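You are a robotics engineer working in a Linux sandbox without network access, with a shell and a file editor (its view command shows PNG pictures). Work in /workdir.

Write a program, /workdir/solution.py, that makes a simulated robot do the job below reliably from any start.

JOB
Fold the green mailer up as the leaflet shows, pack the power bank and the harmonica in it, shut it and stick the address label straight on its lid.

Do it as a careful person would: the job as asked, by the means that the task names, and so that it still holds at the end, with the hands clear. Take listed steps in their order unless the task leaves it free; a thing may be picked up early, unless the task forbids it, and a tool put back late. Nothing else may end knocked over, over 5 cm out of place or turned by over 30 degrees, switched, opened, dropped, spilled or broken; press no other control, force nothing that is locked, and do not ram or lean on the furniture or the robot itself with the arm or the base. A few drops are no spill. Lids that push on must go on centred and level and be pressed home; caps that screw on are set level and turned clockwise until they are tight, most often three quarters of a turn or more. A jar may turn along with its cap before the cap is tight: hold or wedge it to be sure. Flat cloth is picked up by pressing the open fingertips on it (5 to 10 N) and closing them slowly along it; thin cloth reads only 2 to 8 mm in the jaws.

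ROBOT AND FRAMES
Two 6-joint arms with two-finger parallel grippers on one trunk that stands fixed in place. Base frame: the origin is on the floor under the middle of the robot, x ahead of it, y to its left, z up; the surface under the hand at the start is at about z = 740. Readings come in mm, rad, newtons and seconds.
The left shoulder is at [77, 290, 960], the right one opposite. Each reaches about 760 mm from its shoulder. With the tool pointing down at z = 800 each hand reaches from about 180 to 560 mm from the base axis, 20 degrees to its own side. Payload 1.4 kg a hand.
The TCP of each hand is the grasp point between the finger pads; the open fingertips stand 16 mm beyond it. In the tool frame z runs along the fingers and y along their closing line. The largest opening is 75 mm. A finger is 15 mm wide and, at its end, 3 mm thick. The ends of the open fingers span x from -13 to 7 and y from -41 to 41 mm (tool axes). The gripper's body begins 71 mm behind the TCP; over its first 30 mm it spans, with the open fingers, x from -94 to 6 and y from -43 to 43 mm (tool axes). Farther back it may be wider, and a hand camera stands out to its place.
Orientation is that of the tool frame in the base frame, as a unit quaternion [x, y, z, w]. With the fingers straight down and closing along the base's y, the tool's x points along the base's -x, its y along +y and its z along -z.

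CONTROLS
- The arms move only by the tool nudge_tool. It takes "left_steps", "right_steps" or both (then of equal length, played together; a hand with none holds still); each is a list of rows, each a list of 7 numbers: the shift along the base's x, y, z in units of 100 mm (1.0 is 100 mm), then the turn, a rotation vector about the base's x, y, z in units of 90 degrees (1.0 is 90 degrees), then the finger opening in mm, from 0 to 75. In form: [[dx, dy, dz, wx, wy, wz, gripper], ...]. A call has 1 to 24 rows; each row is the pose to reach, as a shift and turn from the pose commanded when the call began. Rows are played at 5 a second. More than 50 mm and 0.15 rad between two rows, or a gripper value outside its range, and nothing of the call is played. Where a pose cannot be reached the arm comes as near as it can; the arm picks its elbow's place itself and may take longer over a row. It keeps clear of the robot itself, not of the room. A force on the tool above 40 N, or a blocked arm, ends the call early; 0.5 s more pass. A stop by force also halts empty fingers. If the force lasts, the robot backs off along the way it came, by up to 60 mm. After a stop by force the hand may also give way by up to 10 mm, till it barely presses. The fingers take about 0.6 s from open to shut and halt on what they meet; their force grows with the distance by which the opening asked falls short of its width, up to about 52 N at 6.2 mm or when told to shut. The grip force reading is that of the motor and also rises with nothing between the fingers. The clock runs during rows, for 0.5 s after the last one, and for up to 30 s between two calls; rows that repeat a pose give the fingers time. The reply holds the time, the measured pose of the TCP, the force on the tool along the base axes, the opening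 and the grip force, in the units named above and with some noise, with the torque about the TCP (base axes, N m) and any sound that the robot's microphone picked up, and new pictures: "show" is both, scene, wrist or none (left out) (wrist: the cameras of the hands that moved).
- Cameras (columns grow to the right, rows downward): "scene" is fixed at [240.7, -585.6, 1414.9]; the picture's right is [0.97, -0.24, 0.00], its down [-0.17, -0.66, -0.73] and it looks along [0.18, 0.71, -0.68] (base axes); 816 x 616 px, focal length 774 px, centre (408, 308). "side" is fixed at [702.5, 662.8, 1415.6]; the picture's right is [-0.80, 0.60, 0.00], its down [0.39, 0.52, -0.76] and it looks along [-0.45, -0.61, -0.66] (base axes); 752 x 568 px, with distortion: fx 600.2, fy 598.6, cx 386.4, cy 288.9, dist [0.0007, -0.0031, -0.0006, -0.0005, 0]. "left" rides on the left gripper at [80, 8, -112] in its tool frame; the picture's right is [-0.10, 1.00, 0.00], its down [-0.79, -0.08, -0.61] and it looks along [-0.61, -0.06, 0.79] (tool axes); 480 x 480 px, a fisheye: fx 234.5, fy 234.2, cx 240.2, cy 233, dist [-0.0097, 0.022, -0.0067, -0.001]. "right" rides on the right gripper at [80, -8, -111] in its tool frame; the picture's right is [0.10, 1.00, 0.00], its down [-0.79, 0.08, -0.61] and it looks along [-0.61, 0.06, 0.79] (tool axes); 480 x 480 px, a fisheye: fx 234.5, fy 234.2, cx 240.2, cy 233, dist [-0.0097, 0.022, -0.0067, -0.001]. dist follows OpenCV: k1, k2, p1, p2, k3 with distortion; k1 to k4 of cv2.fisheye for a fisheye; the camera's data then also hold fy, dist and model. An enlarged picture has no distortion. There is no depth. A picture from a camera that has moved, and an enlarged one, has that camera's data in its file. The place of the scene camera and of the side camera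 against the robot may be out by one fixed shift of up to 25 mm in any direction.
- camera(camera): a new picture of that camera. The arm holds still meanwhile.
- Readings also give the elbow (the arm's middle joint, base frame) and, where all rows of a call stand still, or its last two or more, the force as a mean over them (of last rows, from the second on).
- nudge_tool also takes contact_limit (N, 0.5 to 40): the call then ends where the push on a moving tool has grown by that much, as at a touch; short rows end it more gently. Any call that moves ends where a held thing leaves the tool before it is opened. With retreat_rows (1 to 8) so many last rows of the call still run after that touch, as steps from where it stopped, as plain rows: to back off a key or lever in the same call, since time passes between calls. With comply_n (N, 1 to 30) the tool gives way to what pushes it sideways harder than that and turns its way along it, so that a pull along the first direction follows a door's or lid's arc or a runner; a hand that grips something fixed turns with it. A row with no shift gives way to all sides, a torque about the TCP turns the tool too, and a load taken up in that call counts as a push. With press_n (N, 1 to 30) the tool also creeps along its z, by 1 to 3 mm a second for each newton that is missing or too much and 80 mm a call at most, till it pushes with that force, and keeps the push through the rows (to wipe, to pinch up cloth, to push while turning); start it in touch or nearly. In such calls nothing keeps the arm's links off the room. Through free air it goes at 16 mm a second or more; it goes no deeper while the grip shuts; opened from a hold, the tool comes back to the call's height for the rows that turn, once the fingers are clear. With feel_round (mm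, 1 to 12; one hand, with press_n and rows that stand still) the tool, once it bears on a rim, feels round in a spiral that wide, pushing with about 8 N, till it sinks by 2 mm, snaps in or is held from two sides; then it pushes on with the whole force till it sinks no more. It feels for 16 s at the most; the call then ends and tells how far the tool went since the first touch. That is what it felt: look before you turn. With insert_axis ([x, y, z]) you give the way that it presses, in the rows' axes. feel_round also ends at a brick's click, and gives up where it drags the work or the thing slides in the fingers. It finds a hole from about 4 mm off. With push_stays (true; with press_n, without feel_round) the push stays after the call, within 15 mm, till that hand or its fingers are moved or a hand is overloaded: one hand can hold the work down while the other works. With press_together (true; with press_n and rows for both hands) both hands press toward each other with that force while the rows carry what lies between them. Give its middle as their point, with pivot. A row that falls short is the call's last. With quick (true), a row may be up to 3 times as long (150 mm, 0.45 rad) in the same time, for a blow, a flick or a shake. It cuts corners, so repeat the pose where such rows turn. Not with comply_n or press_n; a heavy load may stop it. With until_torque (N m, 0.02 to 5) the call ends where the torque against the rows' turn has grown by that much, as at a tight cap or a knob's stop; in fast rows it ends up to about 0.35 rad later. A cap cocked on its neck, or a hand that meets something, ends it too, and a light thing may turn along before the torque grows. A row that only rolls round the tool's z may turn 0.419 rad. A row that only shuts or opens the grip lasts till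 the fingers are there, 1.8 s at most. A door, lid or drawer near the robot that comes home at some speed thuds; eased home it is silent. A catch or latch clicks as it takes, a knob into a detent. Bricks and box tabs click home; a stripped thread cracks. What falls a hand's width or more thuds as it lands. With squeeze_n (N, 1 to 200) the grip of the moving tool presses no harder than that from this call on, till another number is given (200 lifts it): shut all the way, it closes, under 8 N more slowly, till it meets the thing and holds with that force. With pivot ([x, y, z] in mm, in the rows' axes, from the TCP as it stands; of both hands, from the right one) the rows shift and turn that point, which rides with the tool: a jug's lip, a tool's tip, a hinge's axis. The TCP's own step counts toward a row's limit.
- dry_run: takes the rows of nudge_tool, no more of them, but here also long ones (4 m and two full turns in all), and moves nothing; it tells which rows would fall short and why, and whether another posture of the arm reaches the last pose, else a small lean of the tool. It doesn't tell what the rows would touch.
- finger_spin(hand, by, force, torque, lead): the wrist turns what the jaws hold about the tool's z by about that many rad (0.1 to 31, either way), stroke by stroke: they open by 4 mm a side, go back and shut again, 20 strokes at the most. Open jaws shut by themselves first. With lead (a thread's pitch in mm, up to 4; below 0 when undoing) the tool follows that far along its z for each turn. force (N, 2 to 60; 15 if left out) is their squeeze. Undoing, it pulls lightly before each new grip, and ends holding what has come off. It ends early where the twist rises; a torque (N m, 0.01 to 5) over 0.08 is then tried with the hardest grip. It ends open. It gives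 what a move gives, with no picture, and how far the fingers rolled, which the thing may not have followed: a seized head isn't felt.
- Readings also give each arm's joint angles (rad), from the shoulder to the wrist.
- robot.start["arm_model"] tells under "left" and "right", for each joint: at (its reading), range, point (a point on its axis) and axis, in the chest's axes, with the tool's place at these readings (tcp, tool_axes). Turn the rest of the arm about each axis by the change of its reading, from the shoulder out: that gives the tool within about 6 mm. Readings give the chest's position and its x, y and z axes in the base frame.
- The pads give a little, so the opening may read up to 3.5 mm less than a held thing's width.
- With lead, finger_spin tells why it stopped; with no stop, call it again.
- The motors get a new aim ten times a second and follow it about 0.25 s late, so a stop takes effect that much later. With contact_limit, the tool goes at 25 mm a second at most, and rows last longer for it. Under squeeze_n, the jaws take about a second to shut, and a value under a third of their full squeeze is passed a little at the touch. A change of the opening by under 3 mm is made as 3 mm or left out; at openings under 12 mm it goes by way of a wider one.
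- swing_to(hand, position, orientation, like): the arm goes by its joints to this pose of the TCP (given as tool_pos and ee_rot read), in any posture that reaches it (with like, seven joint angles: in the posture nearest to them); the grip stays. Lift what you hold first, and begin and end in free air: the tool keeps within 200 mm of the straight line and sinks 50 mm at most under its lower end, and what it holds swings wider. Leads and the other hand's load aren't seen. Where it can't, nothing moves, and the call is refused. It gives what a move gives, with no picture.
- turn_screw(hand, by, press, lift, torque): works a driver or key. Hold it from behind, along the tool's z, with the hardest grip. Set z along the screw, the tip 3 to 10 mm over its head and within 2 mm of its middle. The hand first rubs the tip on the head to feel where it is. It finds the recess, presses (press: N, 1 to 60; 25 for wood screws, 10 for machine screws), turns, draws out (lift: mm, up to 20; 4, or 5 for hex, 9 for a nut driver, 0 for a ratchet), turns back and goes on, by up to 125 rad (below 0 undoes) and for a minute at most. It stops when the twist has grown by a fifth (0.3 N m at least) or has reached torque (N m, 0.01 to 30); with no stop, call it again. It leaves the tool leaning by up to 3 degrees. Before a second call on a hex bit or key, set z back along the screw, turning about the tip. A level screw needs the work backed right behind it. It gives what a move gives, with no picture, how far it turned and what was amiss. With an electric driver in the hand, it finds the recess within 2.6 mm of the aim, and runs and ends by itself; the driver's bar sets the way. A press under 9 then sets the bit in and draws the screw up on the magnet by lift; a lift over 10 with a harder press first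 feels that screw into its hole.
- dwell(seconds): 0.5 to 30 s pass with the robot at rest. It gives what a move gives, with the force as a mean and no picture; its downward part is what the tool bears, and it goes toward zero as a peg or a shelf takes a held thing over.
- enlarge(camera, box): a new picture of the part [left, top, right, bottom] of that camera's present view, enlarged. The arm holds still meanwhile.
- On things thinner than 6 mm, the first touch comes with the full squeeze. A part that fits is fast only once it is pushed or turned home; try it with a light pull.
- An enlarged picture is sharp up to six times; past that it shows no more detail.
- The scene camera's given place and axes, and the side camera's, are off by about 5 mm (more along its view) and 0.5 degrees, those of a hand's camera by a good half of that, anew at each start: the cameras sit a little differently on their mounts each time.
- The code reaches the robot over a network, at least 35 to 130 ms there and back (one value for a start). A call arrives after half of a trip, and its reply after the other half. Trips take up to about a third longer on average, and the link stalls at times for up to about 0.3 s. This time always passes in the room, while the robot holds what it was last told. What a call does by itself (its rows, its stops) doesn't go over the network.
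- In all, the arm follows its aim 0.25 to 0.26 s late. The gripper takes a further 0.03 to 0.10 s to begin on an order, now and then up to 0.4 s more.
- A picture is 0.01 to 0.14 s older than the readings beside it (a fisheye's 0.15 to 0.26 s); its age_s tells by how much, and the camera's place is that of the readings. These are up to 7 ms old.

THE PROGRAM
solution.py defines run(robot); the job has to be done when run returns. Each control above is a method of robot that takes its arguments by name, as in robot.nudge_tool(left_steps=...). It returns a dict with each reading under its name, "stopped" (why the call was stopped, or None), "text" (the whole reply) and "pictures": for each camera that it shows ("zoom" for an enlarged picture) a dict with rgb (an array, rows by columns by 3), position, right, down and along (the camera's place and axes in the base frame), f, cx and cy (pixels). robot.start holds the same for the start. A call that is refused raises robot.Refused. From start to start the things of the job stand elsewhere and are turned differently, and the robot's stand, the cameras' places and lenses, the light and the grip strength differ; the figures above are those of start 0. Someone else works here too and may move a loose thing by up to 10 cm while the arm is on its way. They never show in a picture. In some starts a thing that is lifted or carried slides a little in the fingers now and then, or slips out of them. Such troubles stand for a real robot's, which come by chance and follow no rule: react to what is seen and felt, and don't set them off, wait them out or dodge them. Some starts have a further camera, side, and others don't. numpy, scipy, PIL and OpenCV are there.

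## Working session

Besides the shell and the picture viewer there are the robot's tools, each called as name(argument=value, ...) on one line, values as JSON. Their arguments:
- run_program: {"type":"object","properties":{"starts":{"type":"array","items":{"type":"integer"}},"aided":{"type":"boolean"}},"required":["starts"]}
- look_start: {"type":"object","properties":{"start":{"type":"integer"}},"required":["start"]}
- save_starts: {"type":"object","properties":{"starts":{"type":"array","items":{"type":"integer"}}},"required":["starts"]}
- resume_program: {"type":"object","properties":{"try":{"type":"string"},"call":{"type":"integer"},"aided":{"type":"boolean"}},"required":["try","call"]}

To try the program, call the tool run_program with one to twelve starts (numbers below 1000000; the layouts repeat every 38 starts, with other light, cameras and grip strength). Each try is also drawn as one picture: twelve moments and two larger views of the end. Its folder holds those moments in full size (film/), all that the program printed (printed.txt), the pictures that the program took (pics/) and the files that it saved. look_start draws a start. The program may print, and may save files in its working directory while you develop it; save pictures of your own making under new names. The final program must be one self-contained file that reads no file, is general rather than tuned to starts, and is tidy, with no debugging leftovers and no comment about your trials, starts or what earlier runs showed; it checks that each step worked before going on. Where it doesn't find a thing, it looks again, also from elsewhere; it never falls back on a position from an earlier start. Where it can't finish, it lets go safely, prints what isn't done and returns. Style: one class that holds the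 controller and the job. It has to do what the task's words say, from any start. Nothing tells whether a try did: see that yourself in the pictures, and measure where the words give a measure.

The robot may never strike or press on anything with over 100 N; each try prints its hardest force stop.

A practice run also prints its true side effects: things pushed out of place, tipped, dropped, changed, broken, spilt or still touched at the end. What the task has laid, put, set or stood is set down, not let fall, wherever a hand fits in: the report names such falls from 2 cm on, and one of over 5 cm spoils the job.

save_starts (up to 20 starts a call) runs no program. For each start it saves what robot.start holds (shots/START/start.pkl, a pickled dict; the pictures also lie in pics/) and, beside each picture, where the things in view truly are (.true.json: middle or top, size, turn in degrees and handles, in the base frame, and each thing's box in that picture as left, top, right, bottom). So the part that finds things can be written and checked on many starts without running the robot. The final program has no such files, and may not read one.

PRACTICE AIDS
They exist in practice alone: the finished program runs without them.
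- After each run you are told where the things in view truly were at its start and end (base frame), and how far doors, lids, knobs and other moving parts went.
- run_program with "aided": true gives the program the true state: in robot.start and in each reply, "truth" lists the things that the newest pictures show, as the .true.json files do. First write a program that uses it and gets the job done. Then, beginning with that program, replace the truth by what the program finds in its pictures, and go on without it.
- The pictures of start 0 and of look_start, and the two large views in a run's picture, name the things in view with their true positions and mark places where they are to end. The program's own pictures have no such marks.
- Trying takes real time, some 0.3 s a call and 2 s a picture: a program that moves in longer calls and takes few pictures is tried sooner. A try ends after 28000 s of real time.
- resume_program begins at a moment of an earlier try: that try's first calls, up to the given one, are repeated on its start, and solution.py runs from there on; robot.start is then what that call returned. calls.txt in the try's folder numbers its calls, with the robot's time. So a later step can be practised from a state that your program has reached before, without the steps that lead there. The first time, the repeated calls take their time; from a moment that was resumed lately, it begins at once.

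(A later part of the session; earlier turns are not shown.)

run_program(starts=[126,130,131,132,134,135,137,138,142,144,149,150], aided=true)

```text
start 126: the program ran to its end; ended at 1473 s after 825 calls; force stops 2, the hardest at 40 N; side effects: none; picture: runs/067_start126/film.png
truly, at the start (base frame, mm): green mailer middle [398.0, -62.0, 741.0], turned -106.0 degrees; power bank middle [519.0, 297.0, 749.0], turned 15.0 degrees; green mailer inside top [402.0, -63.0, 743.0], turned -106.0 degrees; harmonica middle [402.0, 256.0, 749.0], turned 0.0 degrees; address label middle [498.0, -347.0, 815.0], turned -93.0 degrees; green mailer right outer wall middle [361.0, -189.0, 741.0], turned to -0.0 degrees (shut 90.0, open 0.0); green mailer left front ear middle [350.0, 83.0, 741.0], turned to -0.0 degrees (shut 90.0, open 0.0); green mailer right wall top middle [352.0, -221.0, 741.0], turned to 0.0 degrees (shut 90.0, open 0.0); green mailer right front ear middle [279.0, -159.0, 741.0], turned to -0.0 degrees (shut 90.0, open 0.0); green mailer right inner wall middle [343.0, -251.0, 741.0], turned to 0.0 degrees (shut 90.0, open 0.0); green mailer right back ear middle [446.0, -208.0, 741.0], turned to 0.0 degrees (shut 90.0, open 0.0); green mailer left wall top middle [444.0, 96.0, 741.0], turned to 0.0 degrees (shut 90.0, open 0.0); green mailer left outer wall middle [435.0, 65.0, 741.0], turned to -0.0 degrees (shut 90.0, open 0.0); green mailer front wall middle [313.0, -38.0, 741.0], turned to 0.0 degrees (shut 90.0, open 0.0); green mailer left inner wall middle [453.0, 127.0, 741.0], turned to 0.0 degrees (shut 90.0, open 0.0); green mailer back wall middle [482.0, -87.0, 741.0], turned to -0.0 degrees (shut 90.0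, open 0.0)
truly, at the end (base frame, mm): green mailer middle [382.0, 6.0, 741.0], turned -92.0 degrees; power bank middle [379.0, 53.0, 752.0], turned -1.0 degrees; green mailer inside top [386.0, 6.0, 743.0], turned -92.0 degrees; harmonica middle [376.0, -24.0, 752.0], turned -47.0 degrees; address label middle [384.0, -13.0, 799.0], turned -92.0 degrees; green mailer left wall top middle [385.0, 107.0, 799.0], turned to 93.5 degrees (shut 90.0, open 0.0); green mailer right wall top middle [379.0, -94.0, 799.0], turned to 93.5 degrees (shut 90.0, open 0.0); green mailer left front ear middle [352.0, 108.0, 769.0], turned to 89.5 degrees (shut 90.0, open 0.0); green mailer left outer wall middle [385.0, 110.0, 771.0], turned to 89.5 degrees (shut 90.0, open 0.0); green mailer right front ear middle [345.0, -93.0, 769.0], turned to 89.5 degrees (shut 90.0, open 0.0); green mailer right outer wall middle [378.0, -97.0, 771.0], turned to 89.5 degrees (shut 90.0, open 0.0); green mailer left inner wall middle [385.0, 103.0, 771.0], turned to 85.8 degrees (shut 90.0, open 0.0); green mailer left lid wing middle [385.0, 96.0, 776.0], turned to 95.4 degrees (shut 90.0, open 0.0); green mailer right inner wall middle [379.0, -90.0, 771.0], turned to 85.8 degrees (shut 90.0, open 0.0); green mailer right lid wing middle [379.0, -84.0, 776.0], turned to 94.3 degrees (shut 90.0, open 0.0); green mailer left back ear middle [417.0, 105.0, 769.0], turned to 89.5 degrees (shut 90.0, open 0.0)
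truly, parts that move: green mailer right outer wall turns from 90 (shut) to 0 (open) degrees: -0 at the start, -0 to 90.4 on the way, 89.5 at the end; green mailer left front ear turns from 90 (shut) to 0 (open) degrees: -0 at the start, -62.6 to 163.6 on the way, 89.5 at the end; green mailer right wall top turns from 90 (shut) to 0 (open) degrees: 0 at the start, 0 to 99.6 on the way, 93.5 at the end; green mailer right front ear turns from 90 (shut) to 0 (open) degrees: -0 at the start, -62.6 to 163 on the way, 89.5 at the end; green mailer right inner wall turns from 90 (shut) to 0 (open) degrees: 0 at the start, 0 to 101.5 on the way, 85.8 at the end; green mailer right back ear turns from 90 (shut) to 0 (open) degrees: 0 at the start, -46.5 to 163.7 on the way, 89.5 at the end; green mailer left wall top turns from 90 (shut) to 0 (open) degrees: 0 at the start, -0.3 to 99.4 on the way, 93.5 at the end; green mailer left outer wall turns from 90 (shut) to 0 (open) degrees: -0 at the start, -5.8 to 90.4 on the way, 89.5 at the end
The mailer is folded, packed, shut and labelled.

start 130: the program ran to its end; ended at 1479 s after 828 calls; force stops 0; side effects: none; picture: runs/067_start130/film.png
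truly, at the start (base frame, mm): green mailer middle [316.0, 18.0, 741.0], turned -111.0 degrees; power bank middle [450.0, 347.0, 749.0], turned -127.0 degrees; green mailer inside top [320.0, 16.0, 743.0], turned -111.0 degrees; harmonica middle [301.0, 292.0, 749.0], turned 7.0 degrees; address label middle [550.0, -247.0, 815.0], turned -59.0 degrees; green mailer right outer wall middle [270.0, -106.0, 741.0], turned to -0.0 degrees (shut 90.0, open 0.0); green mailer right front ear middle [191.0, -70.0, 741.0], turned to -0.0 degrees (shut 90.0, open 0.0); green mailer right wall top middle [258.0, -137.0, 741.0], turned to 0.0 degrees (shut 90.0, open 0.0); green mailer left front ear middle [280.0, 166.0, 741.0], turned to -0.0 degrees (shut 90.0, open 0.0); green mailer left inner wall middle [386.0, 202.0, 741.0], turned to 0.0 degrees (shut 90.0, open 0.0); green mailer front wall middle [234.0, 49.0, 741.0], turned to 0.0 degrees (shut 90.0, open 0.0); green mailer right back ear middle [353.0, -131.0, 741.0], turned to 0.0 degrees (shut 90.0, open 0.0); green mailer left wall top middle [374.0, 172.0, 741.0], turned to 0.0 degrees (shut 90.0, open 0.0); green mailer right inner wall middle [247.0, -166.0, 741.0], turned to 0.0 degrees (shut 90.0, open 0.0); green mailer left outer wall middle [363.0, 142.0, 741.0], turned to -0.0 degrees (shut 90.0, open 0.0); green mailer back wall middle [399.0, -13.0, 741.0], turned to -0.0 degrees (shut 90.0, open 0.0)
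truly, at the end (base frame, mm): green mailer middle [433.0, 12.0, 741.0], turned -75.0 degrees; power bank middle [418.0, 55.0, 752.0], turned -165.0 degrees; green mailer inside top [436.0, 13.0, 743.0], turned -75.0 degrees; harmonica middle [440.0, -21.0, 752.0], turned -30.0 degrees; address label middle [433.0, -7.0, 799.0], turned -75.0 degrees; green mailer right wall top middle [459.0, -84.0, 800.0], turned to 88.6 degrees (shut 90.0, open 0.0); green mailer left wall top middle [406.0, 109.0, 799.0], turned to 92.8 degrees (shut 90.0, open 0.0); label feeder middle [585.0, -226.0, 777.0], turned -59.0 degrees; green mailer right front ear middle [427.0, -93.0, 769.0], turned to 89.5 degrees (shut 90.0, open 0.0); green mailer left front ear middle [374.0, 100.0, 769.0], turned to 89.5 degrees (shut 90.0, open 0.0); green mailer right outer wall middle [460.0, -88.0, 771.0], turned to 89.5 degrees (shut 90.0, open 0.0); green mailer left outer wall middle [405.0, 112.0, 771.0], turned to 89.5 degrees (shut 90.0, open 0.0); green mailer right inner wall middle [458.0, -81.0, 771.0], turned to 90.7 degrees (shut 90.0, open 0.0); green mailer left inner wall middle [407.0, 105.0, 771.0], turned to 86.5 degrees (shut 90.0, open 0.0); green mailer right lid wing middle [457.0, -76.0, 776.0], turned to 92.1 degrees (shut 90.0, open 0.0); green mailer left lid wing middle [409.0, 99.0, 776.0], turned to 95.4 degrees (shut 90.0, open 0.0)
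truly, parts that move: green mailer right outer wall turns from 90 (shut) to 0 (open) degrees: -0 at the start, -0 to 90.4 on the way, 89.5 at the end; green mailer right front ear turns from 90 (shut) to 0 (open) degrees: -0 at the start, -70.1 to 165.1 on the way, 89.5 at the end; green mailer right wall top turns from 90 (shut) to 0 (open) degrees: 0 at the start, 0 to 99.6 on the way, 88.6 at the end; green mailer left front ear turns from 90 (shut) to 0 (open) degrees: -0 at the start, -70.1 to 167.6 on the way, 89.5 at the end; green mailer left inner wall turns from 90 (shut) to 0 (open) degrees: 0 at the start, 0 to 105.3 on the way, 86.5 at the end; green mailer front wall turns from 90 (shut) to 0 (open) degrees: 0 at the start, 0 to 158.5 on the way, 89.3 at the end; green mailer right back ear turns from 90 (shut) to 0 (open) degrees: 0 at the start, -43.5 to 165.6 on the way, 89.5 at the end; green mailer left wall top turns from 90 (shut) to 0 (open) degrees: 0 at the start, -0.3 to 99.3 on the way, 92.8 at the end
The mailer is folded, packed, shut and labelled.

start 131: the program ran to its end; ended at 1324 s after 745 calls; force stops 0; side effects: none; picture: runs/067_start131/film.png
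truly, at the start (base frame, mm): green mailer middle [410.0, 15.0, 741.0], turned -107.0 degrees; power bank middle [380.0, 327.0, 749.0], turned -2.0 degrees; green mailer inside top [414.0, 14.0, 743.0], turned -107.0 degrees; harmonica middle [496.0, 319.0, 749.0], turned -50.0 degrees; address label middle [563.0, -273.0, 815.0], turned -89.0 degrees; green mailer left front ear middle [363.0, 161.0, 741.0], turned to -0.0 degrees (shut 90.0, open 0.0); green mailer right front ear middle [291.0, -81.0, 741.0], turned to -0.0 degrees (shut 90.0, open 0.0); green mailer front wall middle [326.0, 40.0, 741.0], turned to 0.0 degrees (shut 90.0, open 0.0); green mailer right outer wall middle [372.0, -112.0, 741.0], turned to -0.0 degrees (shut 90.0, open 0.0); green mailer right wall top middle [363.0, -143.0, 741.0], turned to 0.0 degrees (shut 90.0, open 0.0); green mailer left outer wall middle [448.0, 142.0, 741.0], turned to -0.0 degrees (shut 90.0, open 0.0); green mailer right inner wall middle [354.0, -173.0, 741.0], turned to 0.0 degrees (shut 90.0, open 0.0); green mailer left wall top middle [457.0, 173.0, 741.0], turned to 0.0 degrees (shut 90.0, open 0.0); green mailer left inner wall middle [466.0, 204.0, 741.0], turned to 0.0 degrees (shut 90.0, open 0.0); green mailer right back ear middle [457.0, -130.0, 741.0], turned to 0.0 degrees (shut 90.0, open 0.0); green mailer left back ear middle [529.0, 111.0, 741.0], turned to 0.0 degrees (shut 90.0, open 0.0)
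truly, at the end (base frame, mm): green mailer middle [402.0, 11.0, 741.0], turned -79.0 degrees; power bank middle [391.0, 56.0, 752.0], turned 10.0 degrees; green mailer inside top [406.0, 11.0, 743.0], turned -79.0 degrees; harmonica middle [402.0, -22.0, 752.0], turned -35.0 degrees; address label middle [406.0, -11.0, 799.0], turned -80.0 degrees; green mailer left wall top middle [383.0, 109.0, 799.0], turned to 93.4 degrees (shut 90.0, open 0.0); green mailer right wall top middle [421.0, -88.0, 799.0], turned to 93.4 degrees (shut 90.0, open 0.0); green mailer left front ear middle [350.0, 103.0, 770.0], turned to 89.5 degrees (shut 90.0, open 0.0); green mailer left outer wall middle [382.0, 112.0, 771.0], turned to 89.5 degrees (shut 90.0, open 0.0); green mailer right outer wall middle [421.0, -91.0, 771.0], turned to 89.5 degrees (shut 90.0, open 0.0); green mailer left inner wall middle [384.0, 105.0, 771.0], turned to 85.9 degrees (shut 90.0, open 0.0); green mailer left lid wing middle [385.0, 100.0, 776.0], turned to 92.5 degrees (shut 90.0, open 0.0); green mailer right inner wall middle [420.0, -84.0, 771.0], turned to 85.9 degrees (shut 90.0, open 0.0); green mailer right lid wing middle [419.0, -79.0, 776.0], turned to 92.0 degrees (shut 90.0, open 0.0); green mailer left back ear middle [415.0, 115.0, 769.0], turned to 89.5 degrees (shut 90.0, open 0.0); green mailer right back ear middle [452.0, -82.0, 769.0], turned to 89.5 degrees (shut 90.0, open 0.0)
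truly, parts that move: green mailer left front ear turns from 90 (shut) to 0 (open) degrees: -0 at the start, -70.4 to 164.6 on the way, 89.5 at the end; green mailer right front ear turns from 90 (shut) to 0 (open) degrees: -0 at the start, -70.4 to 163.1 on the way, 89.5 at the end; green mailer front wall turns from 90 (shut) to 0 (open) degrees: 0 at the start, 0 to 158.5 on the way, 89.3 at the end; green mailer right outer wall turns from 90 (shut) to 0 (open) degrees: -0 at the start, -0 to 90.4 on the way, 89.5 at the end; green mailer right wall top turns from 90 (shut) to 0 (open) degrees: 0 at the start, 0 to 99.6 on the way, 93.4 at the end; green mailer left outer wall turns from 90 (shut) to 0 (open) degrees: -0 at the start, -5 to 90.4 on the way, 89.5 at the end; green mailer right inner wall turns from 90 (shut) to 0 (open) degrees: 0 at the start, 0 to 107 on the way, 85.9 at the end; green mailer left wall top turns from 90 (shut) to 0 (open) degrees: 0 at the start, -0.3 to 99.5 on the way, 93.4 at the end
The mailer is folded, packed, shut and labelled.

start 132: the program ran to its end; ended at 285 s after 138 calls; force stops 0; side effects: none; picture: runs/067_start132/film.png
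truly, at the start (base frame, mm): green mailer middle [287.0, -328.0, 741.0], turned 53.0 degrees; power bank middle [445.0, 79.0, 749.0], turned -107.0 degrees; green mailer inside top [284.0, -325.0, 743.0], turned 53.0 degrees; harmonica middle [309.0, 44.0, 749.0], turned -133.0 degrees; address label middle [65.0, -614.0, 815.0], turned -162.0 degrees; green mailer left front ear middle [279.0, -480.0, 741.0], turned to -0.0 degrees (shut 90.0, open 0.0); green mailer front wall middle [357.0, -381.0, 741.0], turned to 0.0 degrees (shut 90.0, open 0.0); green mailer left outer wall middle [206.0, -433.0, 741.0], turned to -0.0 degrees (shut 90.0, open 0.0); green mailer right lid wing middle [217.0, -131.0, 741.0], turned to 0.0 degrees (shut 90.0, open 0.0); green mailer left wall top middle [187.0, -458.0, 741.0], turned to 0.0 degrees (shut 90.0, open 0.0); green mailer right back ear middle [295.0, -175.0, 741.0], turned to 0.0 degrees (shut 90.0, open 0.0); green mailer left inner wall middle [167.0, -484.0, 741.0], turned to 0.0 degrees (shut 90.0, open 0.0); green mailer left back ear middle [141.0, -375.0, 741.0], turned to 0.0 degrees (shut 90.0, open 0.0); green mailer back wall middle [217.0, -274.0, 741.0], turned to -0.0 degrees (shut 90.0, open 0.0); green mailer right inner wall middle [407.0, -172.0, 741.0], turned to 0.0 degrees (shut 90.0, open 0.0); green mailer right wall top middle [387.0, -197.0, 741.0], turned to 0.0 degrees (shut 90.0, open 0.0)
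truly, at the end (base frame, mm): green mailer middle [287.0, -328.0, 741.0], turned 53.0 degrees; power bank middle [445.0, 79.0, 749.0], turned -107.0 degrees; green mailer inside top [284.0, -325.0, 743.0], turned 53.0 degrees; harmonica middle [309.0, 44.0, 749.0], turned -133.0 degrees; address label middle [65.0, -614.0, 815.0], turned -162.0 degrees; green mailer front wall middle [357.0, -381.0, 741.0], turned to 0.0 degrees (shut 90.0, open 0.0); green mailer back wall middle [217.0, -274.0, 741.0], turned to -0.0 degrees (shut 90.0, open 0.0); green mailer left outer wall middle [206.0, -433.0, 741.0], turned to -0.0 degrees (shut 90.0, open 0.0); green mailer right outer wall middle [368.0, -222.0, 741.0], turned to -0.0 degrees (shut 90.0, open 0.0); green mailer left front ear middle [279.0, -480.0, 741.0], turned to -0.0 degrees (shut 90.0, open 0.0); green mailer left back ear middle [141.0, -375.0, 741.0], turned to 0.0 degrees (shut 90.0, open 0.0); green mailer right front ear middle [432.0, -280.0, 741.0], turned to -0.0 degrees (shut 90.0, open 0.0); green mailer left wall top middle [187.0, -458.0, 741.0], turned to 0.0 degrees (shut 90.0, open 0.0); green mailer right back ear middle [295.0, -175.0, 741.0], turned to 0.0 degrees (shut 90.0, open 0.0); green mailer right wall top middle [387.0, -197.0, 741.0], turned to 0.0 degrees (shut 90.0, open 0.0); green mailer lid middle [149.0, -221.0, 741.0], turned to -0.0 degrees (shut 90.0, open 0.0)
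truly, parts that move: green mailer left front ear turns from 90 (shut) to 0 (open) degrees: -0 at the start, -0 to -0 on the way, -0 at the end; green mailer front wall turns from 90 (shut) to 0 (open) degrees: 0 at the start, 0 to 0 on the way, 0 at the end; green mailer left outer wall turns from 90 (shut) to 0 (open) degrees: -0 at the start, -0 to -0 on the way, -0 at the end; green mailer right lid wing turns from 90 (shut) to 0 (open) degrees: 0 at the start, 0 to 0 on the way, 0 at the end; green mailer left wall top turns from 90 (shut) to 0 (open) degrees: 0 at the start, 0 to 0 on the way, 0 at the end; green mailer right back ear turns from 90 (shut) to 0 (open) degrees: 0 at the start, 0 to 0 on the way, 0 at the end; green mailer left inner wall turns from 90 (shut) to 0 (open) degrees: 0 at the start, 0 to 0 on the way, 0 at the end; green mailer left back ear turns from 90 (shut) to 0 (open) degrees: 0 at the start, 0 to 0 on the way, 0 at the end
Stopped: the label is not in sight. Not done: placing the flat mailer, folding its front and back, folding its sides, packing, shutting the lid, labelling.

start 134: the program ran to its end; ended at 1476 s after 828 calls; force stops 0; side effects: none; picture: runs/067_start134/film.png
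truly, at the start (base frame, mm): green mailer middle [432.0, 22.0, 741.0], turned -67.0 degrees; power bank middle [460.0, 340.0, 749.0], turned -17.0 degrees; green mailer inside top [436.0, 23.0, 743.0], turned -67.0 degrees; harmonica middle [291.0, 290.0, 749.0], turned 119.0 degrees; address label middle [391.0, -357.0, 815.0], turned -71.0 degrees; green mailer front wall middle [351.0, -12.0, 741.0], turned to 0.0 degrees (shut 90.0, open 0.0); green mailer left inner wall middle [356.0, 203.0, 741.0], turned to 0.0 degrees (shut 90.0, open 0.0); green mailer left wall top middle [368.0, 174.0, 741.0], turned to 0.0 degrees (shut 90.0, open 0.0); green mailer right front ear middle [400.0, -128.0, 741.0], turned to -0.0 degrees (shut 90.0, open 0.0); green mailer left outer wall middle [381.0, 144.0, 741.0], turned to -0.0 degrees (shut 90.0, open 0.0); green mailer left front ear middle [303.0, 105.0, 741.0], turned to -0.0 degrees (shut 90.0, open 0.0); green mailer left back ear middle [463.0, 171.0, 741.0], turned to 0.0 degrees (shut 90.0, open 0.0); green mailer right outer wall middle [483.0, -101.0, 741.0], turned to -0.0 degrees (shut 90.0, open 0.0); green mailer right wall top middle [495.0, -131.0, 741.0], turned to 0.0 degrees (shut 90.0, open 0.0); green mailer left lid wing middle [550.0, 194.0, 741.0], turned to 0.0 degrees (shut 90.0, open 0.0); green mailer right inner wall middle [507.0, -160.0, 741.0], turned to 0.0 degrees (shut 90.0, open 0.0)
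truly, at the end (base frame, mm): green mailer middle [396.0, 38.0, 741.0], turned -65.0 degrees; power bank middle [374.0, 81.0, 752.0], turned 25.0 degrees; green mailer inside top [399.0, 40.0, 743.0], turned -65.0 degrees; harmonica middle [412.0, 8.0, 752.0], turned 159.0 degrees; address label middle [401.0, 23.0, 799.0], turned -65.0 degrees; green mailer left wall top middle [354.0, 129.0, 799.0], turned to 92.9 degrees (shut 90.0, open 0.0); green mailer right wall top middle [438.0, -53.0, 799.0], turned to 92.7 degrees (shut 90.0, open 0.0); green mailer left front ear middle [324.0, 115.0, 770.0], turned to 89.5 degrees (shut 90.0, open 0.0); green mailer left outer wall middle [352.0, 132.0, 771.0], turned to 89.5 degrees (shut 90.0, open 0.0); label feeder middle [429.0, -343.0, 777.0], turned -71.0 degrees; green mailer right front ear middle [408.0, -67.0, 770.0], turned to 89.5 degrees (shut 90.0, open 0.0); green mailer left inner wall middle [355.0, 126.0, 771.0], turned to 86.4 degrees (shut 90.0, open 0.0); green mailer right outer wall middle [439.0, -56.0, 771.0], turned to 89.5 degrees (shut 90.0, open 0.0); green mailer left lid wing middle [358.0, 121.0, 776.0], turned to 93.4 degrees (shut 90.0, open 0.0); green mailer right inner wall middle [436.0, -49.0, 771.0], turned to 86.5 degrees (shut 90.0, open 0.0); green mailer right lid wing middle [434.0, -44.0, 776.0], turned to 93.1 degrees (shut 90.0, open 0.0)
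truly, parts that move: green mailer front wall turns from 90 (shut) to 0 (open) degrees: 0 at the start, 0 to 158.2 on the way, 89.3 at the end; green mailer left inner wall turns from 90 (shut) to 0 (open) degrees: 0 at the start, -0.1 to 111.4 on the way, 86.4 at the end; green mailer left wall top turns from 90 (shut) to 0 (open) degrees: 0 at the start, -0.3 to 98.9 on the way, 92.9 at the end; green mailer right front ear turns from 90 (shut) to 0 (open) degrees: -0 at the start, -69.4 to 171.1 on the way, 89.5 at the end; green mailer left outer wall turns from 90 (shut) to 0 (open) degrees: -0 at the start, -4.7 to 90.4 on the way, 89.5 at the end; green mailer left front ear turns from 90 (shut) to 0 (open) degrees: -0 at the start, -69.4 to 171.4 on the way, 89.5 at the end; green mailer left back ear turns from 90 (shut) to 0 (open) degrees: 0 at the start, -56.6 to 169.8 on the way, 89.5 at the end; green mailer right outer wall turns from 90 (shut) to 0 (open) degrees: -0 at the start, -0 to 90.5 on the way, 89.5 at the end
The mailer is folded, packed, shut and labelled.

start 135: the program ran to its end; ended at 1356 s after 787 calls; force stops 0; side effects: none; picture: runs/067_start135/film.png
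truly, at the start (base frame, mm): green mailer middle [437.0, -100.0, 741.0], turned -67.0 degrees; power bank middle [539.0, 217.0, 749.0], turned 142.0 degrees; green mailer inside top [441.0, -99.0, 743.0], turned -67.0 degrees; harmonica middle [415.0, 220.0, 749.0], turned 67.0 degrees; address label middle [627.0, -462.0, 815.0], turned -102.0 degrees; green mailer right front ear middle [406.0, -250.0, 741.0], turned to -0.0 degrees (shut 90.0, open 0.0); green mailer front wall middle [356.0, -134.0, 741.0], turned to 0.0 degrees (shut 90.0, open 0.0); green mailer right outer wall middle [489.0, -222.0, 741.0], turned to -0.0 degrees (shut 90.0, open 0.0); green mailer right wall top middle [501.0, -252.0, 741.0], turned to 0.0 degrees (shut 90.0, open 0.0); green mailer right inner wall middle [514.0, -282.0, 741.0], turned to 0.0 degrees (shut 90.0, open 0.0); green mailer left front ear middle [309.0, -18.0, 741.0], turned to -0.0 degrees (shut 90.0, open 0.0); green mailer right back ear middle [566.0, -183.0, 741.0], turned to 0.0 degrees (shut 90.0, open 0.0); green mailer back wall middle [519.0, -66.0, 741.0], turned to -0.0 degrees (shut 90.0, open 0.0); green mailer left outer wall middle [386.0, 22.0, 741.0], turned to -0.0 degrees (shut 90.0, open 0.0); green mailer left wall top middle [373.0, 52.0, 741.0], turned to 0.0 degrees (shut 90.0, open 0.0); green mailer left back ear middle [468.0, 50.0, 741.0], turned to 0.0 degrees (shut 90.0, open 0.0)
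truly, at the end (base frame, mm): green mailer middle [377.0, 0.0, 741.0], turned -90.0 degrees; power bank middle [376.0, 46.0, 752.0], turned -180.0 degrees; green mailer inside top [381.0, 0.0, 743.0], turned -90.0 degrees; harmonica middle [376.0, -35.0, 752.0], turned -45.0 degrees; address label middle [377.0, -25.0, 799.0], turned -90.0 degrees; green mailer left wall top middle [377.0, 100.0, 799.0], turned to 93.6 degrees (shut 90.0, open 0.0); green mailer right wall top middle [378.0, -100.0, 799.0], turned to 93.2 degrees (shut 90.0, open 0.0); green mailer left front ear middle [343.0, 100.0, 769.0], turned to 89.5 degrees (shut 90.0, open 0.0); green mailer left outer wall middle [376.0, 104.0, 771.0], turned to 89.5 degrees (shut 90.0, open 0.0); green mailer right front ear middle [344.0, -100.0, 769.0], turned to 89.5 degrees (shut 90.0, open 0.0); green mailer right outer wall middle [378.0, -103.0, 771.0], turned to 89.5 degrees (shut 90.0, open 0.0); green mailer left inner wall middle [377.0, 96.0, 771.0], turned to 85.7 degrees (shut 90.0, open 0.0); green mailer left lid wing middle [377.0, 91.0, 776.0], turned to 92.5 degrees (shut 90.0, open 0.0); green mailer right inner wall middle [378.0, -96.0, 771.0], turned to 86.1 degrees (shut 90.0, open 0.0); green mailer right lid wing middle [378.0, -91.0, 776.0], turned to 92.7 degrees (shut 90.0, open 0.0); green mailer left back ear middle [409.0, 100.0, 769.0], turned to 89.5 degrees (shut 90.0, open 0.0)
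truly, parts that move: green mailer right front ear turns from 90 (shut) to 0 (open) degrees: -0 at the start, -64.7 to 169.5 on the way, 89.5 at the end; green mailer front wall turns from 90 (shut) to 0 (open) degrees: 0 at the start, 0 to 156.8 on the way, 89.4 at the end; green mailer right outer wall turns from 90 (shut) to 0 (open) degrees: -0 at the start, -0 to 90.4 on the way, 89.5 at the end; green mailer right wall top turns from 90 (shut) to 0 (open) degrees: 0 at the start, 0 to 99.7 on the way, 93.2 at the end; green mailer right inner wall turns from 90 (shut) to 0 (open) degrees: 0 at the start, 0 to 104.1 on the way, 86.1 at the end; green mailer left front ear turns from 90 (shut) to 0 (open) degrees: -0 at the start, -64.7 to 163.8 on the way, 89.5 at the end; green mailer right back ear turns from 90 (shut) to 0 (open) degrees: 0 at the start, -45.4 to 166.5 on the way, 89.5 at the end; green mailer back wall turns from 90 (shut) to 0 (open) degrees: -0 at the start, -0 to 152.9 on the way, 90.9 at the end
The mailer is folded, packed, shut and labelled.

start 137: the program ran to its end; ended at 1373 s after 780 calls; force stops 0; side effects: none; picture: runs/067_start137/film.png
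truly, at the start (base frame, mm): green mailer middle [476.0, -82.0, 741.0], turned -3.0 degrees; power bank middle [409.0, 312.0, 749.0], turned -5.0 degrees; green mailer inside top [476.0, -78.0, 743.0], turned -3.0 degrees; harmonica middle [462.0, 234.0, 749.0], turned 19.0 degrees; address label middle [406.0, -373.0, 815.0], turned -94.0 degrees; green mailer left front ear middle [345.0, -162.0, 741.0], turned to -0.0 degrees (shut 90.0, open 0.0); green mailer left lid wing middle [373.0, 100.0, 741.0], turned to 0.0 degrees (shut 90.0, open 0.0); green mailer left wall top middle [312.0, -73.0, 741.0], turned to -0.0 degrees (shut 90.0, open 0.0); green mailer left inner wall middle [280.0, -71.0, 741.0], turned to -0.0 degrees (shut 90.0, open 0.0); green mailer left outer wall middle [344.0, -75.0, 741.0], turned to -0.0 degrees (shut 90.0, open 0.0); green mailer left back ear middle [355.0, 11.0, 741.0], turned to 0.0 degrees (shut 90.0, open 0.0); green mailer front wall middle [471.0, -170.0, 741.0], turned to 0.0 degrees (shut 90.0, open 0.0); green mailer lid middle [486.0, 92.0, 741.0], turned to -0.0 degrees (shut 90.0, open 0.0); green mailer tuck flap middle [491.0, 175.0, 741.0], turned to -0.0 degrees (shut 90.0, open 0.0); green mailer back wall middle [481.0, 6.0, 741.0], turned to -0.0 degrees (shut 90.0, open 0.0); label feeder middle [447.0, -375.0, 777.0], turned -94.0 degrees
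truly, at the end (base frame, mm): green mailer middle [393.0, 28.0, 741.0], turned -88.0 degrees; power bank middle [389.0, 74.0, 752.0], turned 1.0 degrees; green mailer inside top [397.0, 28.0, 743.0], turned -88.0 degrees; harmonica middle [393.0, -7.0, 752.0], turned -44.0 degrees; address label middle [396.0, 4.0, 799.0], turned -89.0 degrees; green mailer right wall top middle [396.0, -73.0, 799.0], turned to 93.0 degrees (shut 90.0, open 0.0); green mailer left wall top middle [391.0, 128.0, 799.0], turned to 93.4 degrees (shut 90.0, open 0.0); green mailer right front ear middle [363.0, -73.0, 769.0], turned to 89.5 degrees (shut 90.0, open 0.0); green mailer left front ear middle [358.0, 127.0, 769.0], turned to 89.5 degrees (shut 90.0, open 0.0); green mailer right outer wall middle [396.0, -76.0, 771.0], turned to 89.5 degrees (shut 90.0, open 0.0); green mailer left outer wall middle [391.0, 131.0, 771.0], turned to 89.5 degrees (shut 90.0, open 0.0); green mailer right inner wall middle [396.0, -69.0, 771.0], turned to 86.3 degrees (shut 90.0, open 0.0); green mailer left inner wall middle [391.0, 124.0, 771.0], turned to 85.9 degrees (shut 90.0, open 0.0); green mailer right lid wing middle [396.0, -64.0, 776.0], turned to 92.3 degrees (shut 90.0, open 0.0); green mailer left lid wing middle [391.0, 118.0, 776.0], turned to 92.8 degrees (shut 90.0, open 0.0); green mailer right back ear middle [429.0, -72.0, 769.0], turned to 89.5 degrees (shut 90.0, open 0.0)
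truly, parts that move: green mailer left front ear turns from 90 (shut) to 0 (open) degrees: -0 at the start, -64.2 to 163.5 on the way, 89.5 at the end; green mailer left lid wing turns from 90 (shut) to 0 (open) degrees: 0 at the start, -17.2 to 172 on the way, 92.8 at the end; green mailer left wall top turns from 90 (shut) to 0 (open) degrees: -0 at the start, -0.3 to 99.4 on the way, 93.4 at the end; green mailer left inner wall turns from 90 (shut) to 0 (open) degrees: -0 at the start, -0.1 to 111.3 on the way, 85.9 at the end; green mailer left outer wall turns from 90 (shut) to 0 (open) degrees: -0 at the start, -4.6 to 90.4 on the way, 89.5 at the end; green mailer left back ear turns from 90 (shut) to 0 (open) degrees: 0 at the start, -39.7 to 166.3 on the way, 89.5 at the end; green mailer front wall turns from 90 (shut) to 0 (open) degrees: 0 at the start, 0 to 156.6 on the way, 89.4 at the end; green mailer lid turns from 90 (shut) to 0 (open) degrees: -0 at the start, -46.8 to 91.5 on the way, 91.5 at the end
The mailer is folded, packed, shut and labelled.

start 138: the program ran to its end; ended at 1242 s after 701 calls; force stops 0; side effects: none; picture: runs/067_start138/film.png
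truly, at the start (base frame, mm): green mailer middle [278.0, 89.0, 741.0], turned -83.0 degrees; power bank middle [395.0, 451.0, 749.0], turned -150.0 degrees; green mailer inside top [282.0, 89.0, 743.0], turned -83.0 degrees; harmonica middle [267.0, 461.0, 749.0], turned -173.0 degrees; address label middle [511.0, -294.0, 815.0], turned -115.0 degrees; green mailer right outer wall middle [294.0, -43.0, 741.0], turned to -0.0 degrees (shut 90.0, open 0.0); green mailer front wall middle [191.0, 78.0, 741.0], turned to -0.0 degrees (shut 90.0, open 0.0); green mailer right front ear middle [207.0, -47.0, 741.0], turned to -0.0 degrees (shut 90.0, open 0.0); green mailer right wall top middle [298.0, -75.0, 741.0], turned to 0.0 degrees (shut 90.0, open 0.0); green mailer back wall middle [366.0, 99.0, 741.0], turned to -0.0 degrees (shut 90.0, open 0.0); green mailer right back ear middle [379.0, -26.0, 741.0], turned to 0.0 degrees (shut 90.0, open 0.0); green mailer right inner wall middle [301.0, -107.0, 741.0], turned to 0.0 degrees (shut 90.0, open 0.0); green mailer left inner wall middle [255.0, 284.0, 741.0], turned to 0.0 degrees (shut 90.0, open 0.0); green mailer left wall top middle [259.0, 252.0, 741.0], turned to 0.0 degrees (shut 90.0, open 0.0); green mailer left outer wall middle [262.0, 220.0, 741.0], turned to -0.0 degrees (shut 90.0, open 0.0); green mailer left front ear middle [177.0, 203.0, 741.0], turned to -0.0 degrees (shut 90.0, open 0.0)
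truly, at the end (base frame, mm): green mailer middle [383.0, 34.0, 741.0], turned -85.0 degrees; power bank middle [378.0, 80.0, 752.0], turned -175.0 degrees; harmonica middle [381.0, 2.0, 752.0], turned 140.0 degrees; address label middle [386.0, 11.0, 799.0], turned -84.0 degrees; green mailer left wall top middle [373.0, 133.0, 799.0], turned to 93.5 degrees (shut 90.0, open 0.0); green mailer right wall top middle [392.0, -66.0, 799.0], turned to 93.1 degrees (shut 90.0, open 0.0); green mailer left front ear middle [340.0, 130.0, 769.0], turned to 89.5 degrees (shut 90.0, open 0.0); green mailer left outer wall middle [373.0, 137.0, 771.0], turned to 89.5 degrees (shut 90.0, open 0.0); green mailer right front ear middle [359.0, -69.0, 769.0], turned to 89.5 degrees (shut 90.0, open 0.0); green mailer right outer wall middle [393.0, -69.0, 771.0], turned to 89.5 degrees (shut 90.0, open 0.0); green mailer left inner wall middle [374.0, 130.0, 771.0], turned to 85.8 degrees (shut 90.0, open 0.0); green mailer left lid wing middle [375.0, 123.0, 776.0], turned to 94.9 degrees (shut 90.0, open 0.0); green mailer right inner wall middle [392.0, -62.0, 771.0], turned to 86.2 degrees (shut 90.0, open 0.0); green mailer right lid wing middle [392.0, -56.0, 776.0], turned to 94.3 degrees (shut 90.0, open 0.0); green mailer left back ear middle [406.0, 136.0, 769.0], turned to 89.5 degrees (shut 90.0, open 0.0); green mailer right back ear middle [425.0, -63.0, 769.0], turned to 89.5 degrees (shut 90.0, open 0.0)
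truly, parts that move: green mailer right outer wall turns from 90 (shut) to 0 (open) degrees: -0 at the start, -0 to 90.4 on the way, 89.5 at the end; green mailer front wall turns from 90 (shut) to 0 (open) degrees: -0 at the start, -0 to 158.6 on the way, 89.4 at the end; green mailer right front ear turns from 90 (shut) to 0 (open) degrees: -0 at the start, -70.6 to 166.3 on the way, 89.5 at the end; green mailer right wall top turns from 90 (shut) to 0 (open) degrees: 0 at the start, 0 to 99.6 on the way, 93.1 at the end; green mailer back wall turns from 90 (shut) to 0 (open) degrees: -0 at the start, -0 to 153.2 on the way, 91 at the end; green mailer right back ear turns from 90 (shut) to 0 (open) degrees: 0 at the start, -46.3 to 163.7 on the way, 89.5 at the end; green mailer right inner wall turns from 90 (shut) to 0 (open) degrees: 0 at the start, 0 to 108.6 on the way, 86.2 at the end; green mailer left inner wall turns from 90 (shut) to 0 (open) degrees: 0 at the start, 0 to 108 on the way, 85.8 at the end
The mailer is folded, packed, shut and labelled.

start 142: the program ran to its end; ended at 1324 s after 746 calls; force stops 0; side effects: none; picture: runs/067_start142/film.png
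truly, at the start (base frame, mm): green mailer middle [442.0, -14.0, 741.0], turned -89.0 degrees; power bank middle [601.0, 232.0, 749.0], turned -97.0 degrees; green mailer inside top [446.0, -14.0, 743.0], turned -89.0 degrees; harmonica middle [452.0, 264.0, 749.0], turned -114.0 degrees; address label middle [607.0, -338.0, 815.0], turned -122.0 degrees; green mailer right front ear middle [357.0, -142.0, 741.0], turned to -0.0 degrees (shut 90.0, open 0.0); green mailer right wall top middle [444.0, -179.0, 741.0], turned to 0.0 degrees (shut 90.0, open 0.0); green mailer right outer wall middle [444.0, -147.0, 741.0], turned to -0.0 degrees (shut 90.0, open 0.0); green mailer right inner wall middle [445.0, -211.0, 741.0], turned to 0.0 degrees (shut 90.0, open 0.0); green mailer front wall middle [354.0, -16.0, 741.0], turned to 0.0 degrees (shut 90.0, open 0.0); green mailer right back ear middle [530.0, -139.0, 741.0], turned to 0.0 degrees (shut 90.0, open 0.0); green mailer back wall middle [530.0, -13.0, 741.0], turned to -0.0 degrees (shut 90.0, open 0.0); green mailer right lid wing middle [619.0, -125.0, 741.0], turned to 0.0 degrees (shut 90.0, open 0.0); green mailer left front ear middle [353.0, 111.0, 741.0], turned to -0.0 degrees (shut 90.0, open 0.0); green mailer left outer wall middle [440.0, 118.0, 741.0], turned to -0.0 degrees (shut 90.0, open 0.0); green mailer lid middle [616.0, -11.0, 741.0], turned to -0.0 degrees (shut 90.0, open 0.0)
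truly, at the end (base frame, mm): green mailer middle [431.0, 0.0, 741.0], turned -71.0 degrees; power bank middle [412.0, 45.0, 752.0], turned -165.0 degrees; green mailer inside top [435.0, 1.0, 743.0], turned -71.0 degrees; harmonica middle [429.0, -31.0, 752.0], turned 149.0 degrees; address label middle [607.0, -338.0, 815.0], turned -122.0 degrees; green mailer left lid wing middle [414.0, 91.0, 843.0], turned to 92.4 degrees (shut 90.0, open 0.0); green mailer left wall top middle [398.0, 95.0, 799.0], turned to 93.0 degrees (shut 90.0, open 0.0); green mailer left outer wall middle [397.0, 98.0, 771.0], turned to 89.5 degrees (shut 90.0, open 0.0); green mailer left front ear middle [367.0, 84.0, 769.0], turned to 89.5 degrees (shut 90.0, open 0.0); green mailer left inner wall middle [399.0, 91.0, 771.0], turned to 86.3 degrees (shut 90.0, open 0.0); green mailer left back ear middle [429.0, 105.0, 769.0], turned to 89.5 degrees (shut 90.0, open 0.0); green mailer right front ear middle [432.0, -105.0, 769.0], turned to 89.5 degrees (shut 90.0, open 0.0); green mailer right lid wing middle [474.0, -81.0, 843.0], turned to 92.2 degrees (shut 90.0, open 0.0); green mailer right wall top middle [464.0, -95.0, 799.0], turned to 93.4 degrees (shut 90.0, open 0.0); green mailer right outer wall middle [465.0, -98.0, 771.0], turned to 89.5 degrees (shut 90.0, open 0.0); green mailer right inner wall middle [462.0, -91.0, 771.0], turned to 85.9 degrees (shut 90.0, open 0.0)
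truly, parts that move: green mailer right front ear turns from 90 (shut) to 0 (open) degrees: -0 at the start, -65.2 to 161.5 on the way, 89.5 at the end; green mailer right wall top turns from 90 (shut) to 0 (open) degrees: 0 at the start, 0 to 99.6 on the way, 93.4 at the end; green mailer right outer wall turns from 90 (shut) to 0 (open) degrees: -0 at the start, -0 to 90.4 on the way, 89.5 at the end; green mailer right inner wall turns from 90 (shut) to 0 (open) degrees: 0 at the start, 0 to 104.3 on the way, 85.9 at the end; green mailer front wall turns from 90 (shut) to 0 (open) degrees: 0 at the start, 0 to 156.9 on the way, 89.4 at the end; green mailer right back ear turns from 90 (shut) to 0 (open) degrees: 0 at the start, -52.1 to 164.9 on the way, 89.5 at the end; green mailer back wall turns from 90 (shut) to 0 (open) degrees: -0 at the start, -0 to 154.7 on the way, 89.5 at the end; green mailer right lid wing turns from 90 (shut) to 0 (open) degrees: 0 at the start, -2 to 171.1 on the way, 92.2 at the end
Stopped: could not shut the lid. Not done: shutting the lid, labelling.

start 144: the program ran to its end; ended at 1428 s after 801 calls; force stops 0; side effects: none; picture: runs/067_start144/film.png
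truly, at the start (base frame, mm): green mailer middle [457.0, -163.0, 741.0], turned -139.0 degrees; power bank middle [616.0, 155.0, 749.0], turned 137.0 degrees; green mailer inside top [460.0, -166.0, 743.0], turned -139.0 degrees; harmonica middle [435.0, 134.0, 749.0], turned 149.0 degrees; address label middle [470.0, -540.0, 815.0], turned -63.0 degrees; green mailer right wall top middle [333.0, -272.0, 741.0], turned to 0.0 degrees (shut 90.0, open 0.0); green mailer right inner wall middle [310.0, -293.0, 741.0], turned to 0.0 degrees (shut 90.0, open 0.0); green mailer right outer wall middle [358.0, -250.0, 741.0], turned to -0.0 degrees (shut 90.0, open 0.0); green mailer right front ear middle [305.0, -181.0, 741.0], turned to -0.0 degrees (shut 90.0, open 0.0); green mailer right back ear middle [420.0, -311.0, 741.0], turned to 0.0 degrees (shut 90.0, open 0.0); green mailer front wall middle [399.0, -97.0, 741.0], turned to 0.0 degrees (shut 90.0, open 0.0); green mailer back wall middle [515.0, -229.0, 741.0], turned to -0.0 degrees (shut 90.0, open 0.0); green mailer right lid wing middle [488.0, -369.0, 741.0], turned to 0.0 degrees (shut 90.0, open 0.0); green mailer left front ear middle [494.0, -14.0, 741.0], turned to -0.0 degrees (shut 90.0, open 0.0); green mailer lid middle [572.0, -294.0, 741.0], turned to -0.0 degrees (shut 90.0, open 0.0); green mailer left outer wall middle [556.0, -75.0, 741.0], turned to -0.0 degrees (shut 90.0, open 0.0)
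truly, at the end (base frame, mm): green mailer middle [428.0, -31.0, 741.0], turned -71.0 degrees; power bank middle [410.0, 14.0, 752.0], turned -161.0 degrees; green mailer inside top [431.0, -30.0, 743.0], turned -71.0 degrees; harmonica middle [436.0, -60.0, 752.0], turned 154.0 degrees; address label middle [433.0, -54.0, 799.0], turned -72.0 degrees; green mailer left wall top middle [395.0, 64.0, 799.0], turned to 92.7 degrees (shut 90.0, open 0.0); green mailer right wall top middle [460.0, -126.0, 799.0], turned to 93.5 degrees (shut 90.0, open 0.0); green mailer left front ear middle [363.0, 53.0, 769.0], turned to 89.5 degrees (shut 90.0, open 0.0); green mailer left outer wall middle [394.0, 67.0, 771.0], turned to 89.5 degrees (shut 90.0, open 0.0); green mailer left inner wall middle [396.0, 60.0, 771.0], turned to 86.6 degrees (shut 90.0, open 0.0); green mailer left lid wing middle [398.0, 55.0, 776.0], turned to 92.9 degrees (shut 90.0, open 0.0); green mailer right front ear middle [429.0, -137.0, 769.0], turned to 89.5 degrees (shut 90.0, open 0.0); green mailer right outer wall middle [461.0, -129.0, 771.0], turned to 89.5 degrees (shut 90.0, open 0.0); green mailer left back ear middle [425.0, 74.0, 769.0], turned to 89.5 degrees (shut 90.0, open 0.0); green mailer right inner wall middle [459.0, -122.0, 771.0], turned to 85.8 degrees (shut 90.0, open 0.0); green mailer right lid wing middle [457.0, -117.0, 776.0], turned to 93.4 degrees (shut 90.0, open 0.0)
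truly, parts that move: green mailer right wall top turns from 90 (shut) to 0 (open) degrees: 0 at the start, 0 to 99.6 on the way, 93.5 at the end; green mailer right inner wall turns from 90 (shut) to 0 (open) degrees: 0 at the start, 0 to 107.8 on the way, 85.8 at the end; green mailer right outer wall turns from 90 (shut) to 0 (open) degrees: -0 at the start, -0 to 90.4 on the way, 89.5 at the end; green mailer right front ear turns from 90 (shut) to 0 (open) degrees: -0 at the start, -66.1 to 162.4 on the way, 89.5 at the end; green mailer right back ear turns from 90 (shut) to 0 (open) degrees: 0 at the start, -43.9 to 165.3 on the way, 89.5 at the end; green mailer front wall turns from 90 (shut) to 0 (open) degrees: 0 at the start, 0 to 157.2 on the way, 89.4 at the end; green mailer back wall turns from 90 (shut) to 0 (open) degrees: -0 at the start, -0 to 152.4 on the way, 91 at the end; green mailer right lid wing turns from 90 (shut) to 0 (open) degrees: 0 at the start, -5 to 171.9 on the way, 93.4 at the end
The mailer is folded, packed, shut and labelled.

start 149: the program ran to its end; ended at 1554 s after 847 calls; force stops 0; side effects: none; picture: runs/067_start149/film.png
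truly, at the start (base frame, mm): green mailer middle [412.0, -83.0, 741.0], turned -125.0 degrees; power bank middle [342.0, 285.0, 749.0], turned 167.0 degrees; green mailer inside top [415.0, -85.0, 743.0], turned -125.0 degrees; harmonica middle [500.0, 279.0, 749.0], turned 84.0 degrees; address label middle [494.0, -435.0, 815.0], turned -77.0 degrees; green mailer right front ear middle [269.0, -137.0, 741.0], turned to -0.0 degrees (shut 90.0, open 0.0); green mailer right outer wall middle [336.0, -192.0, 741.0], turned to -0.0 degrees (shut 90.0, open 0.0); green mailer front wall middle [340.0, -33.0, 741.0], turned to 0.0 degrees (shut 90.0, open 0.0); green mailer right wall top middle [318.0, -218.0, 741.0], turned to 0.0 degrees (shut 90.0, open 0.0); green mailer right inner wall middle [300.0, -244.0, 741.0], turned to 0.0 degrees (shut 90.0, open 0.0); green mailer right back ear middle [411.0, -236.0, 741.0], turned to 0.0 degrees (shut 90.0, open 0.0); green mailer back wall middle [484.0, -133.0, 741.0], turned to -0.0 degrees (shut 90.0, open 0.0); green mailer left front ear middle [412.0, 70.0, 741.0], turned to -0.0 degrees (shut 90.0, open 0.0); green mailer left outer wall middle [487.0, 26.0, 741.0], turned to -0.0 degrees (shut 90.0, open 0.0); green mailer right lid wing middle [491.0, -276.0, 741.0], turned to 0.0 degrees (shut 90.0, open 0.0); green mailer lid middle [555.0, -182.0, 741.0], turned to -0.0 degrees (shut 90.0, open 0.0)
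truly, at the end (base frame, mm): green mailer middle [391.0, 12.0, 741.0], turned -62.0 degrees; power bank middle [368.0, 52.0, 752.0], turned -152.0 degrees; green mailer inside top [395.0, 14.0, 743.0], turned -62.0 degrees; harmonica middle [415.0, -20.0, 752.0], turned -16.0 degrees; address label middle [398.0, -5.0, 799.0], turned -62.0 degrees; green mailer left wall top middle [344.0, 100.0, 799.0], turned to 93.4 degrees (shut 90.0, open 0.0); green mailer right wall top middle [438.0, -77.0, 799.0], turned to 93.4 degrees (shut 90.0, open 0.0); green mailer left front ear middle [315.0, 85.0, 770.0], turned to 89.5 degrees (shut 90.0, open 0.0); green mailer left outer wall middle [343.0, 103.0, 771.0], turned to 89.5 degrees (shut 90.0, open 0.0); green mailer left inner wall middle [346.0, 97.0, 771.0], turned to 85.9 degrees (shut 90.0, open 0.0); green mailer left lid wing middle [349.0, 92.0, 776.0], turned to 92.8 degrees (shut 90.0, open 0.0); green mailer right front ear middle [409.0, -92.0, 770.0], turned to 89.5 degrees (shut 90.0, open 0.0); green mailer right outer wall middle [440.0, -80.0, 771.0], turned to 89.5 degrees (shut 90.0, open 0.0); green mailer left back ear middle [373.0, 116.0, 769.0], turned to 89.5 degrees (shut 90.0, open 0.0); green mailer right inner wall middle [437.0, -73.0, 771.0], turned to 85.8 degrees (shut 90.0, open 0.0); green mailer right lid wing middle [434.0, -68.0, 776.0], turned to 94.3 degrees (shut 90.0, open 0.0)
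truly, parts that move: green mailer right front ear turns from 90 (shut) to 0 (open) degrees: -0 at the start, -65.8 to 167.6 on the way, 89.5 at the end; green mailer right outer wall turns from 90 (shut) to 0 (open) degrees: -0 at the start, -0 to 90.4 on the way, 89.5 at the end; green mailer front wall turns from 90 (shut) to 0 (open) degrees: 0 at the start, 0 to 157.1 on the way, 89.3 at the end; green mailer right wall top turns from 90 (shut) to 0 (open) degrees: 0 at the start, 0 to 99.6 on the way, 93.4 at the end; green mailer right inner wall turns from 90 (shut) to 0 (open) degrees: 0 at the start, 0 to 105.3 on the way, 85.8 at the end; green mailer right back ear turns from 90 (shut) to 0 (open) degrees: 0 at the start, -57.9 to 164 on the way, 89.5 at the end; green mailer back wall turns from 90 (shut) to 0 (open) degrees: -0 at the start, -0 to 156.4 on the way, 91.1 at the end; green mailer left front ear turns from 90 (shut) to 0 (open) degrees: -0 at the start, -65.8 to 161.5 on the way, 89.5 at the end
The mailer is folded, packed, shut and labelled.

start 150: the program ran to its end; ended at 1431 s after 796 calls; force stops 0; side effects: none; picture: runs/067_start150/film.png
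truly, at the start (base frame, mm): green mailer middle [451.0, -82.0, 741.0], turned -69.0 degrees; power bank middle [585.0, 243.0, 749.0], turned -139.0 degrees; green mailer inside top [455.0, -81.0, 743.0], turned -69.0 degrees; harmonica middle [491.0, 238.0, 749.0], turned 94.0 degrees; address label middle [612.0, -290.0, 815.0], turned -61.0 degrees; green mailer front wall middle [369.0, -114.0, 741.0], turned to 0.0 degrees (shut 90.0, open 0.0); green mailer right front ear middle [416.0, -231.0, 741.0], turned to -0.0 degrees (shut 90.0, open 0.0); green mailer left front ear middle [324.0, 4.0, 741.0], turned to -0.0 degrees (shut 90.0, open 0.0); green mailer right outer wall middle [499.0, -206.0, 741.0], turned to -0.0 degrees (shut 90.0, open 0.0); green mailer left outer wall middle [403.0, 41.0, 741.0], turned to -0.0 degrees (shut 90.0, open 0.0); green mailer right wall top middle [511.0, -236.0, 741.0], turned to 0.0 degrees (shut 90.0, open 0.0); green mailer left wall top middle [391.0, 72.0, 741.0], turned to 0.0 degrees (shut 90.0, open 0.0); green mailer right inner wall middle [522.0, -265.0, 741.0], turned to 0.0 degrees (shut 90.0, open 0.0); green mailer back wall middle [533.0, -50.0, 741.0], turned to -0.0 degrees (shut 90.0, open 0.0); green mailer left inner wall middle [380.0, 101.0, 741.0], turned to 0.0 degrees (shut 90.0, open 0.0); green mailer right back ear middle [577.0, -168.0, 741.0], turned to 0.0 degrees (shut 90.0, open 0.0)
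truly, at the end (base frame, mm): green mailer middle [392.0, -8.0, 741.0], turned -58.0 degrees; power bank middle [364.0, 33.0, 752.0], turned -148.0 degrees; green mailer inside top [396.0, -5.0, 743.0], turned -58.0 degrees; harmonica middle [404.0, -36.0, 752.0], turned 166.0 degrees; address label middle [402.0, -26.0, 799.0], turned -57.0 degrees; green mailer left wall top middle [339.0, 77.0, 799.0], turned to 92.6 degrees (shut 90.0, open 0.0); green mailer right wall top middle [446.0, -92.0, 799.0], turned to 93.6 degrees (shut 90.0, open 0.0); green mailer left front ear middle [311.0, 59.0, 770.0], turned to 89.5 degrees (shut 90.0, open 0.0); green mailer left outer wall middle [337.0, 80.0, 771.0], turned to 89.5 degrees (shut 90.0, open 0.0); green mailer right front ear middle [418.0, -110.0, 770.0], turned to 89.5 degrees (shut 90.0, open 0.0); green mailer left inner wall middle [341.0, 74.0, 771.0], turned to 86.7 degrees (shut 90.0, open 0.0); green mailer right outer wall middle [448.0, -95.0, 771.0], turned to 89.5 degrees (shut 90.0, open 0.0); green mailer left lid wing middle [344.0, 69.0, 776.0], turned to 94.1 degrees (shut 90.0, open 0.0); green mailer right inner wall middle [444.0, -89.0, 771.0], turned to 85.7 degrees (shut 90.0, open 0.0); green mailer right lid wing middle [441.0, -85.0, 776.0], turned to 92.3 degrees (shut 90.0, open 0.0); green mailer left back ear middle [366.0, 94.0, 769.0], turned to 89.5 degrees (shut 90.0, open 0.0)
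truly, parts that move: green mailer front wall turns from 90 (shut) to 0 (open) degrees: 0 at the start, 0 to 158 on the way, 89.3 at the end; green mailer right front ear turns from 90 (shut) to 0 (open) degrees: -0 at the start, -68.4 to 166.3 on the way, 89.5 at the end; green mailer left front ear turns from 90 (shut) to 0 (open) degrees: -0 at the start, -68.4 to 164.7 on the way, 89.5 at the end; green mailer right outer wall turns from 90 (shut) to 0 (open) degrees: -0 at the start, -0 to 90.4 on the way, 89.5 at the end; green mailer left outer wall turns from 90 (shut) to 0 (open) degrees: -0 at the start, -4.7 to 90.4 on the way, 89.5 at the end; green mailer right wall top turns from 90 (shut) to 0 (open) degrees: 0 at the start, 0 to 99.6 on the way, 93.6 at the end; green mailer left wall top turns from 90 (shut) to 0 (open) degrees: 0 at the start, -0.3 to 99.3 on the way, 92.6 at the end; green mailer right inner wall turns from 90 (shut) to 0 (open) degrees: 0 at the start, 0 to 104.3 on the way, 85.7 at the end
The mailer is folded, packed, shut and labelled.
```

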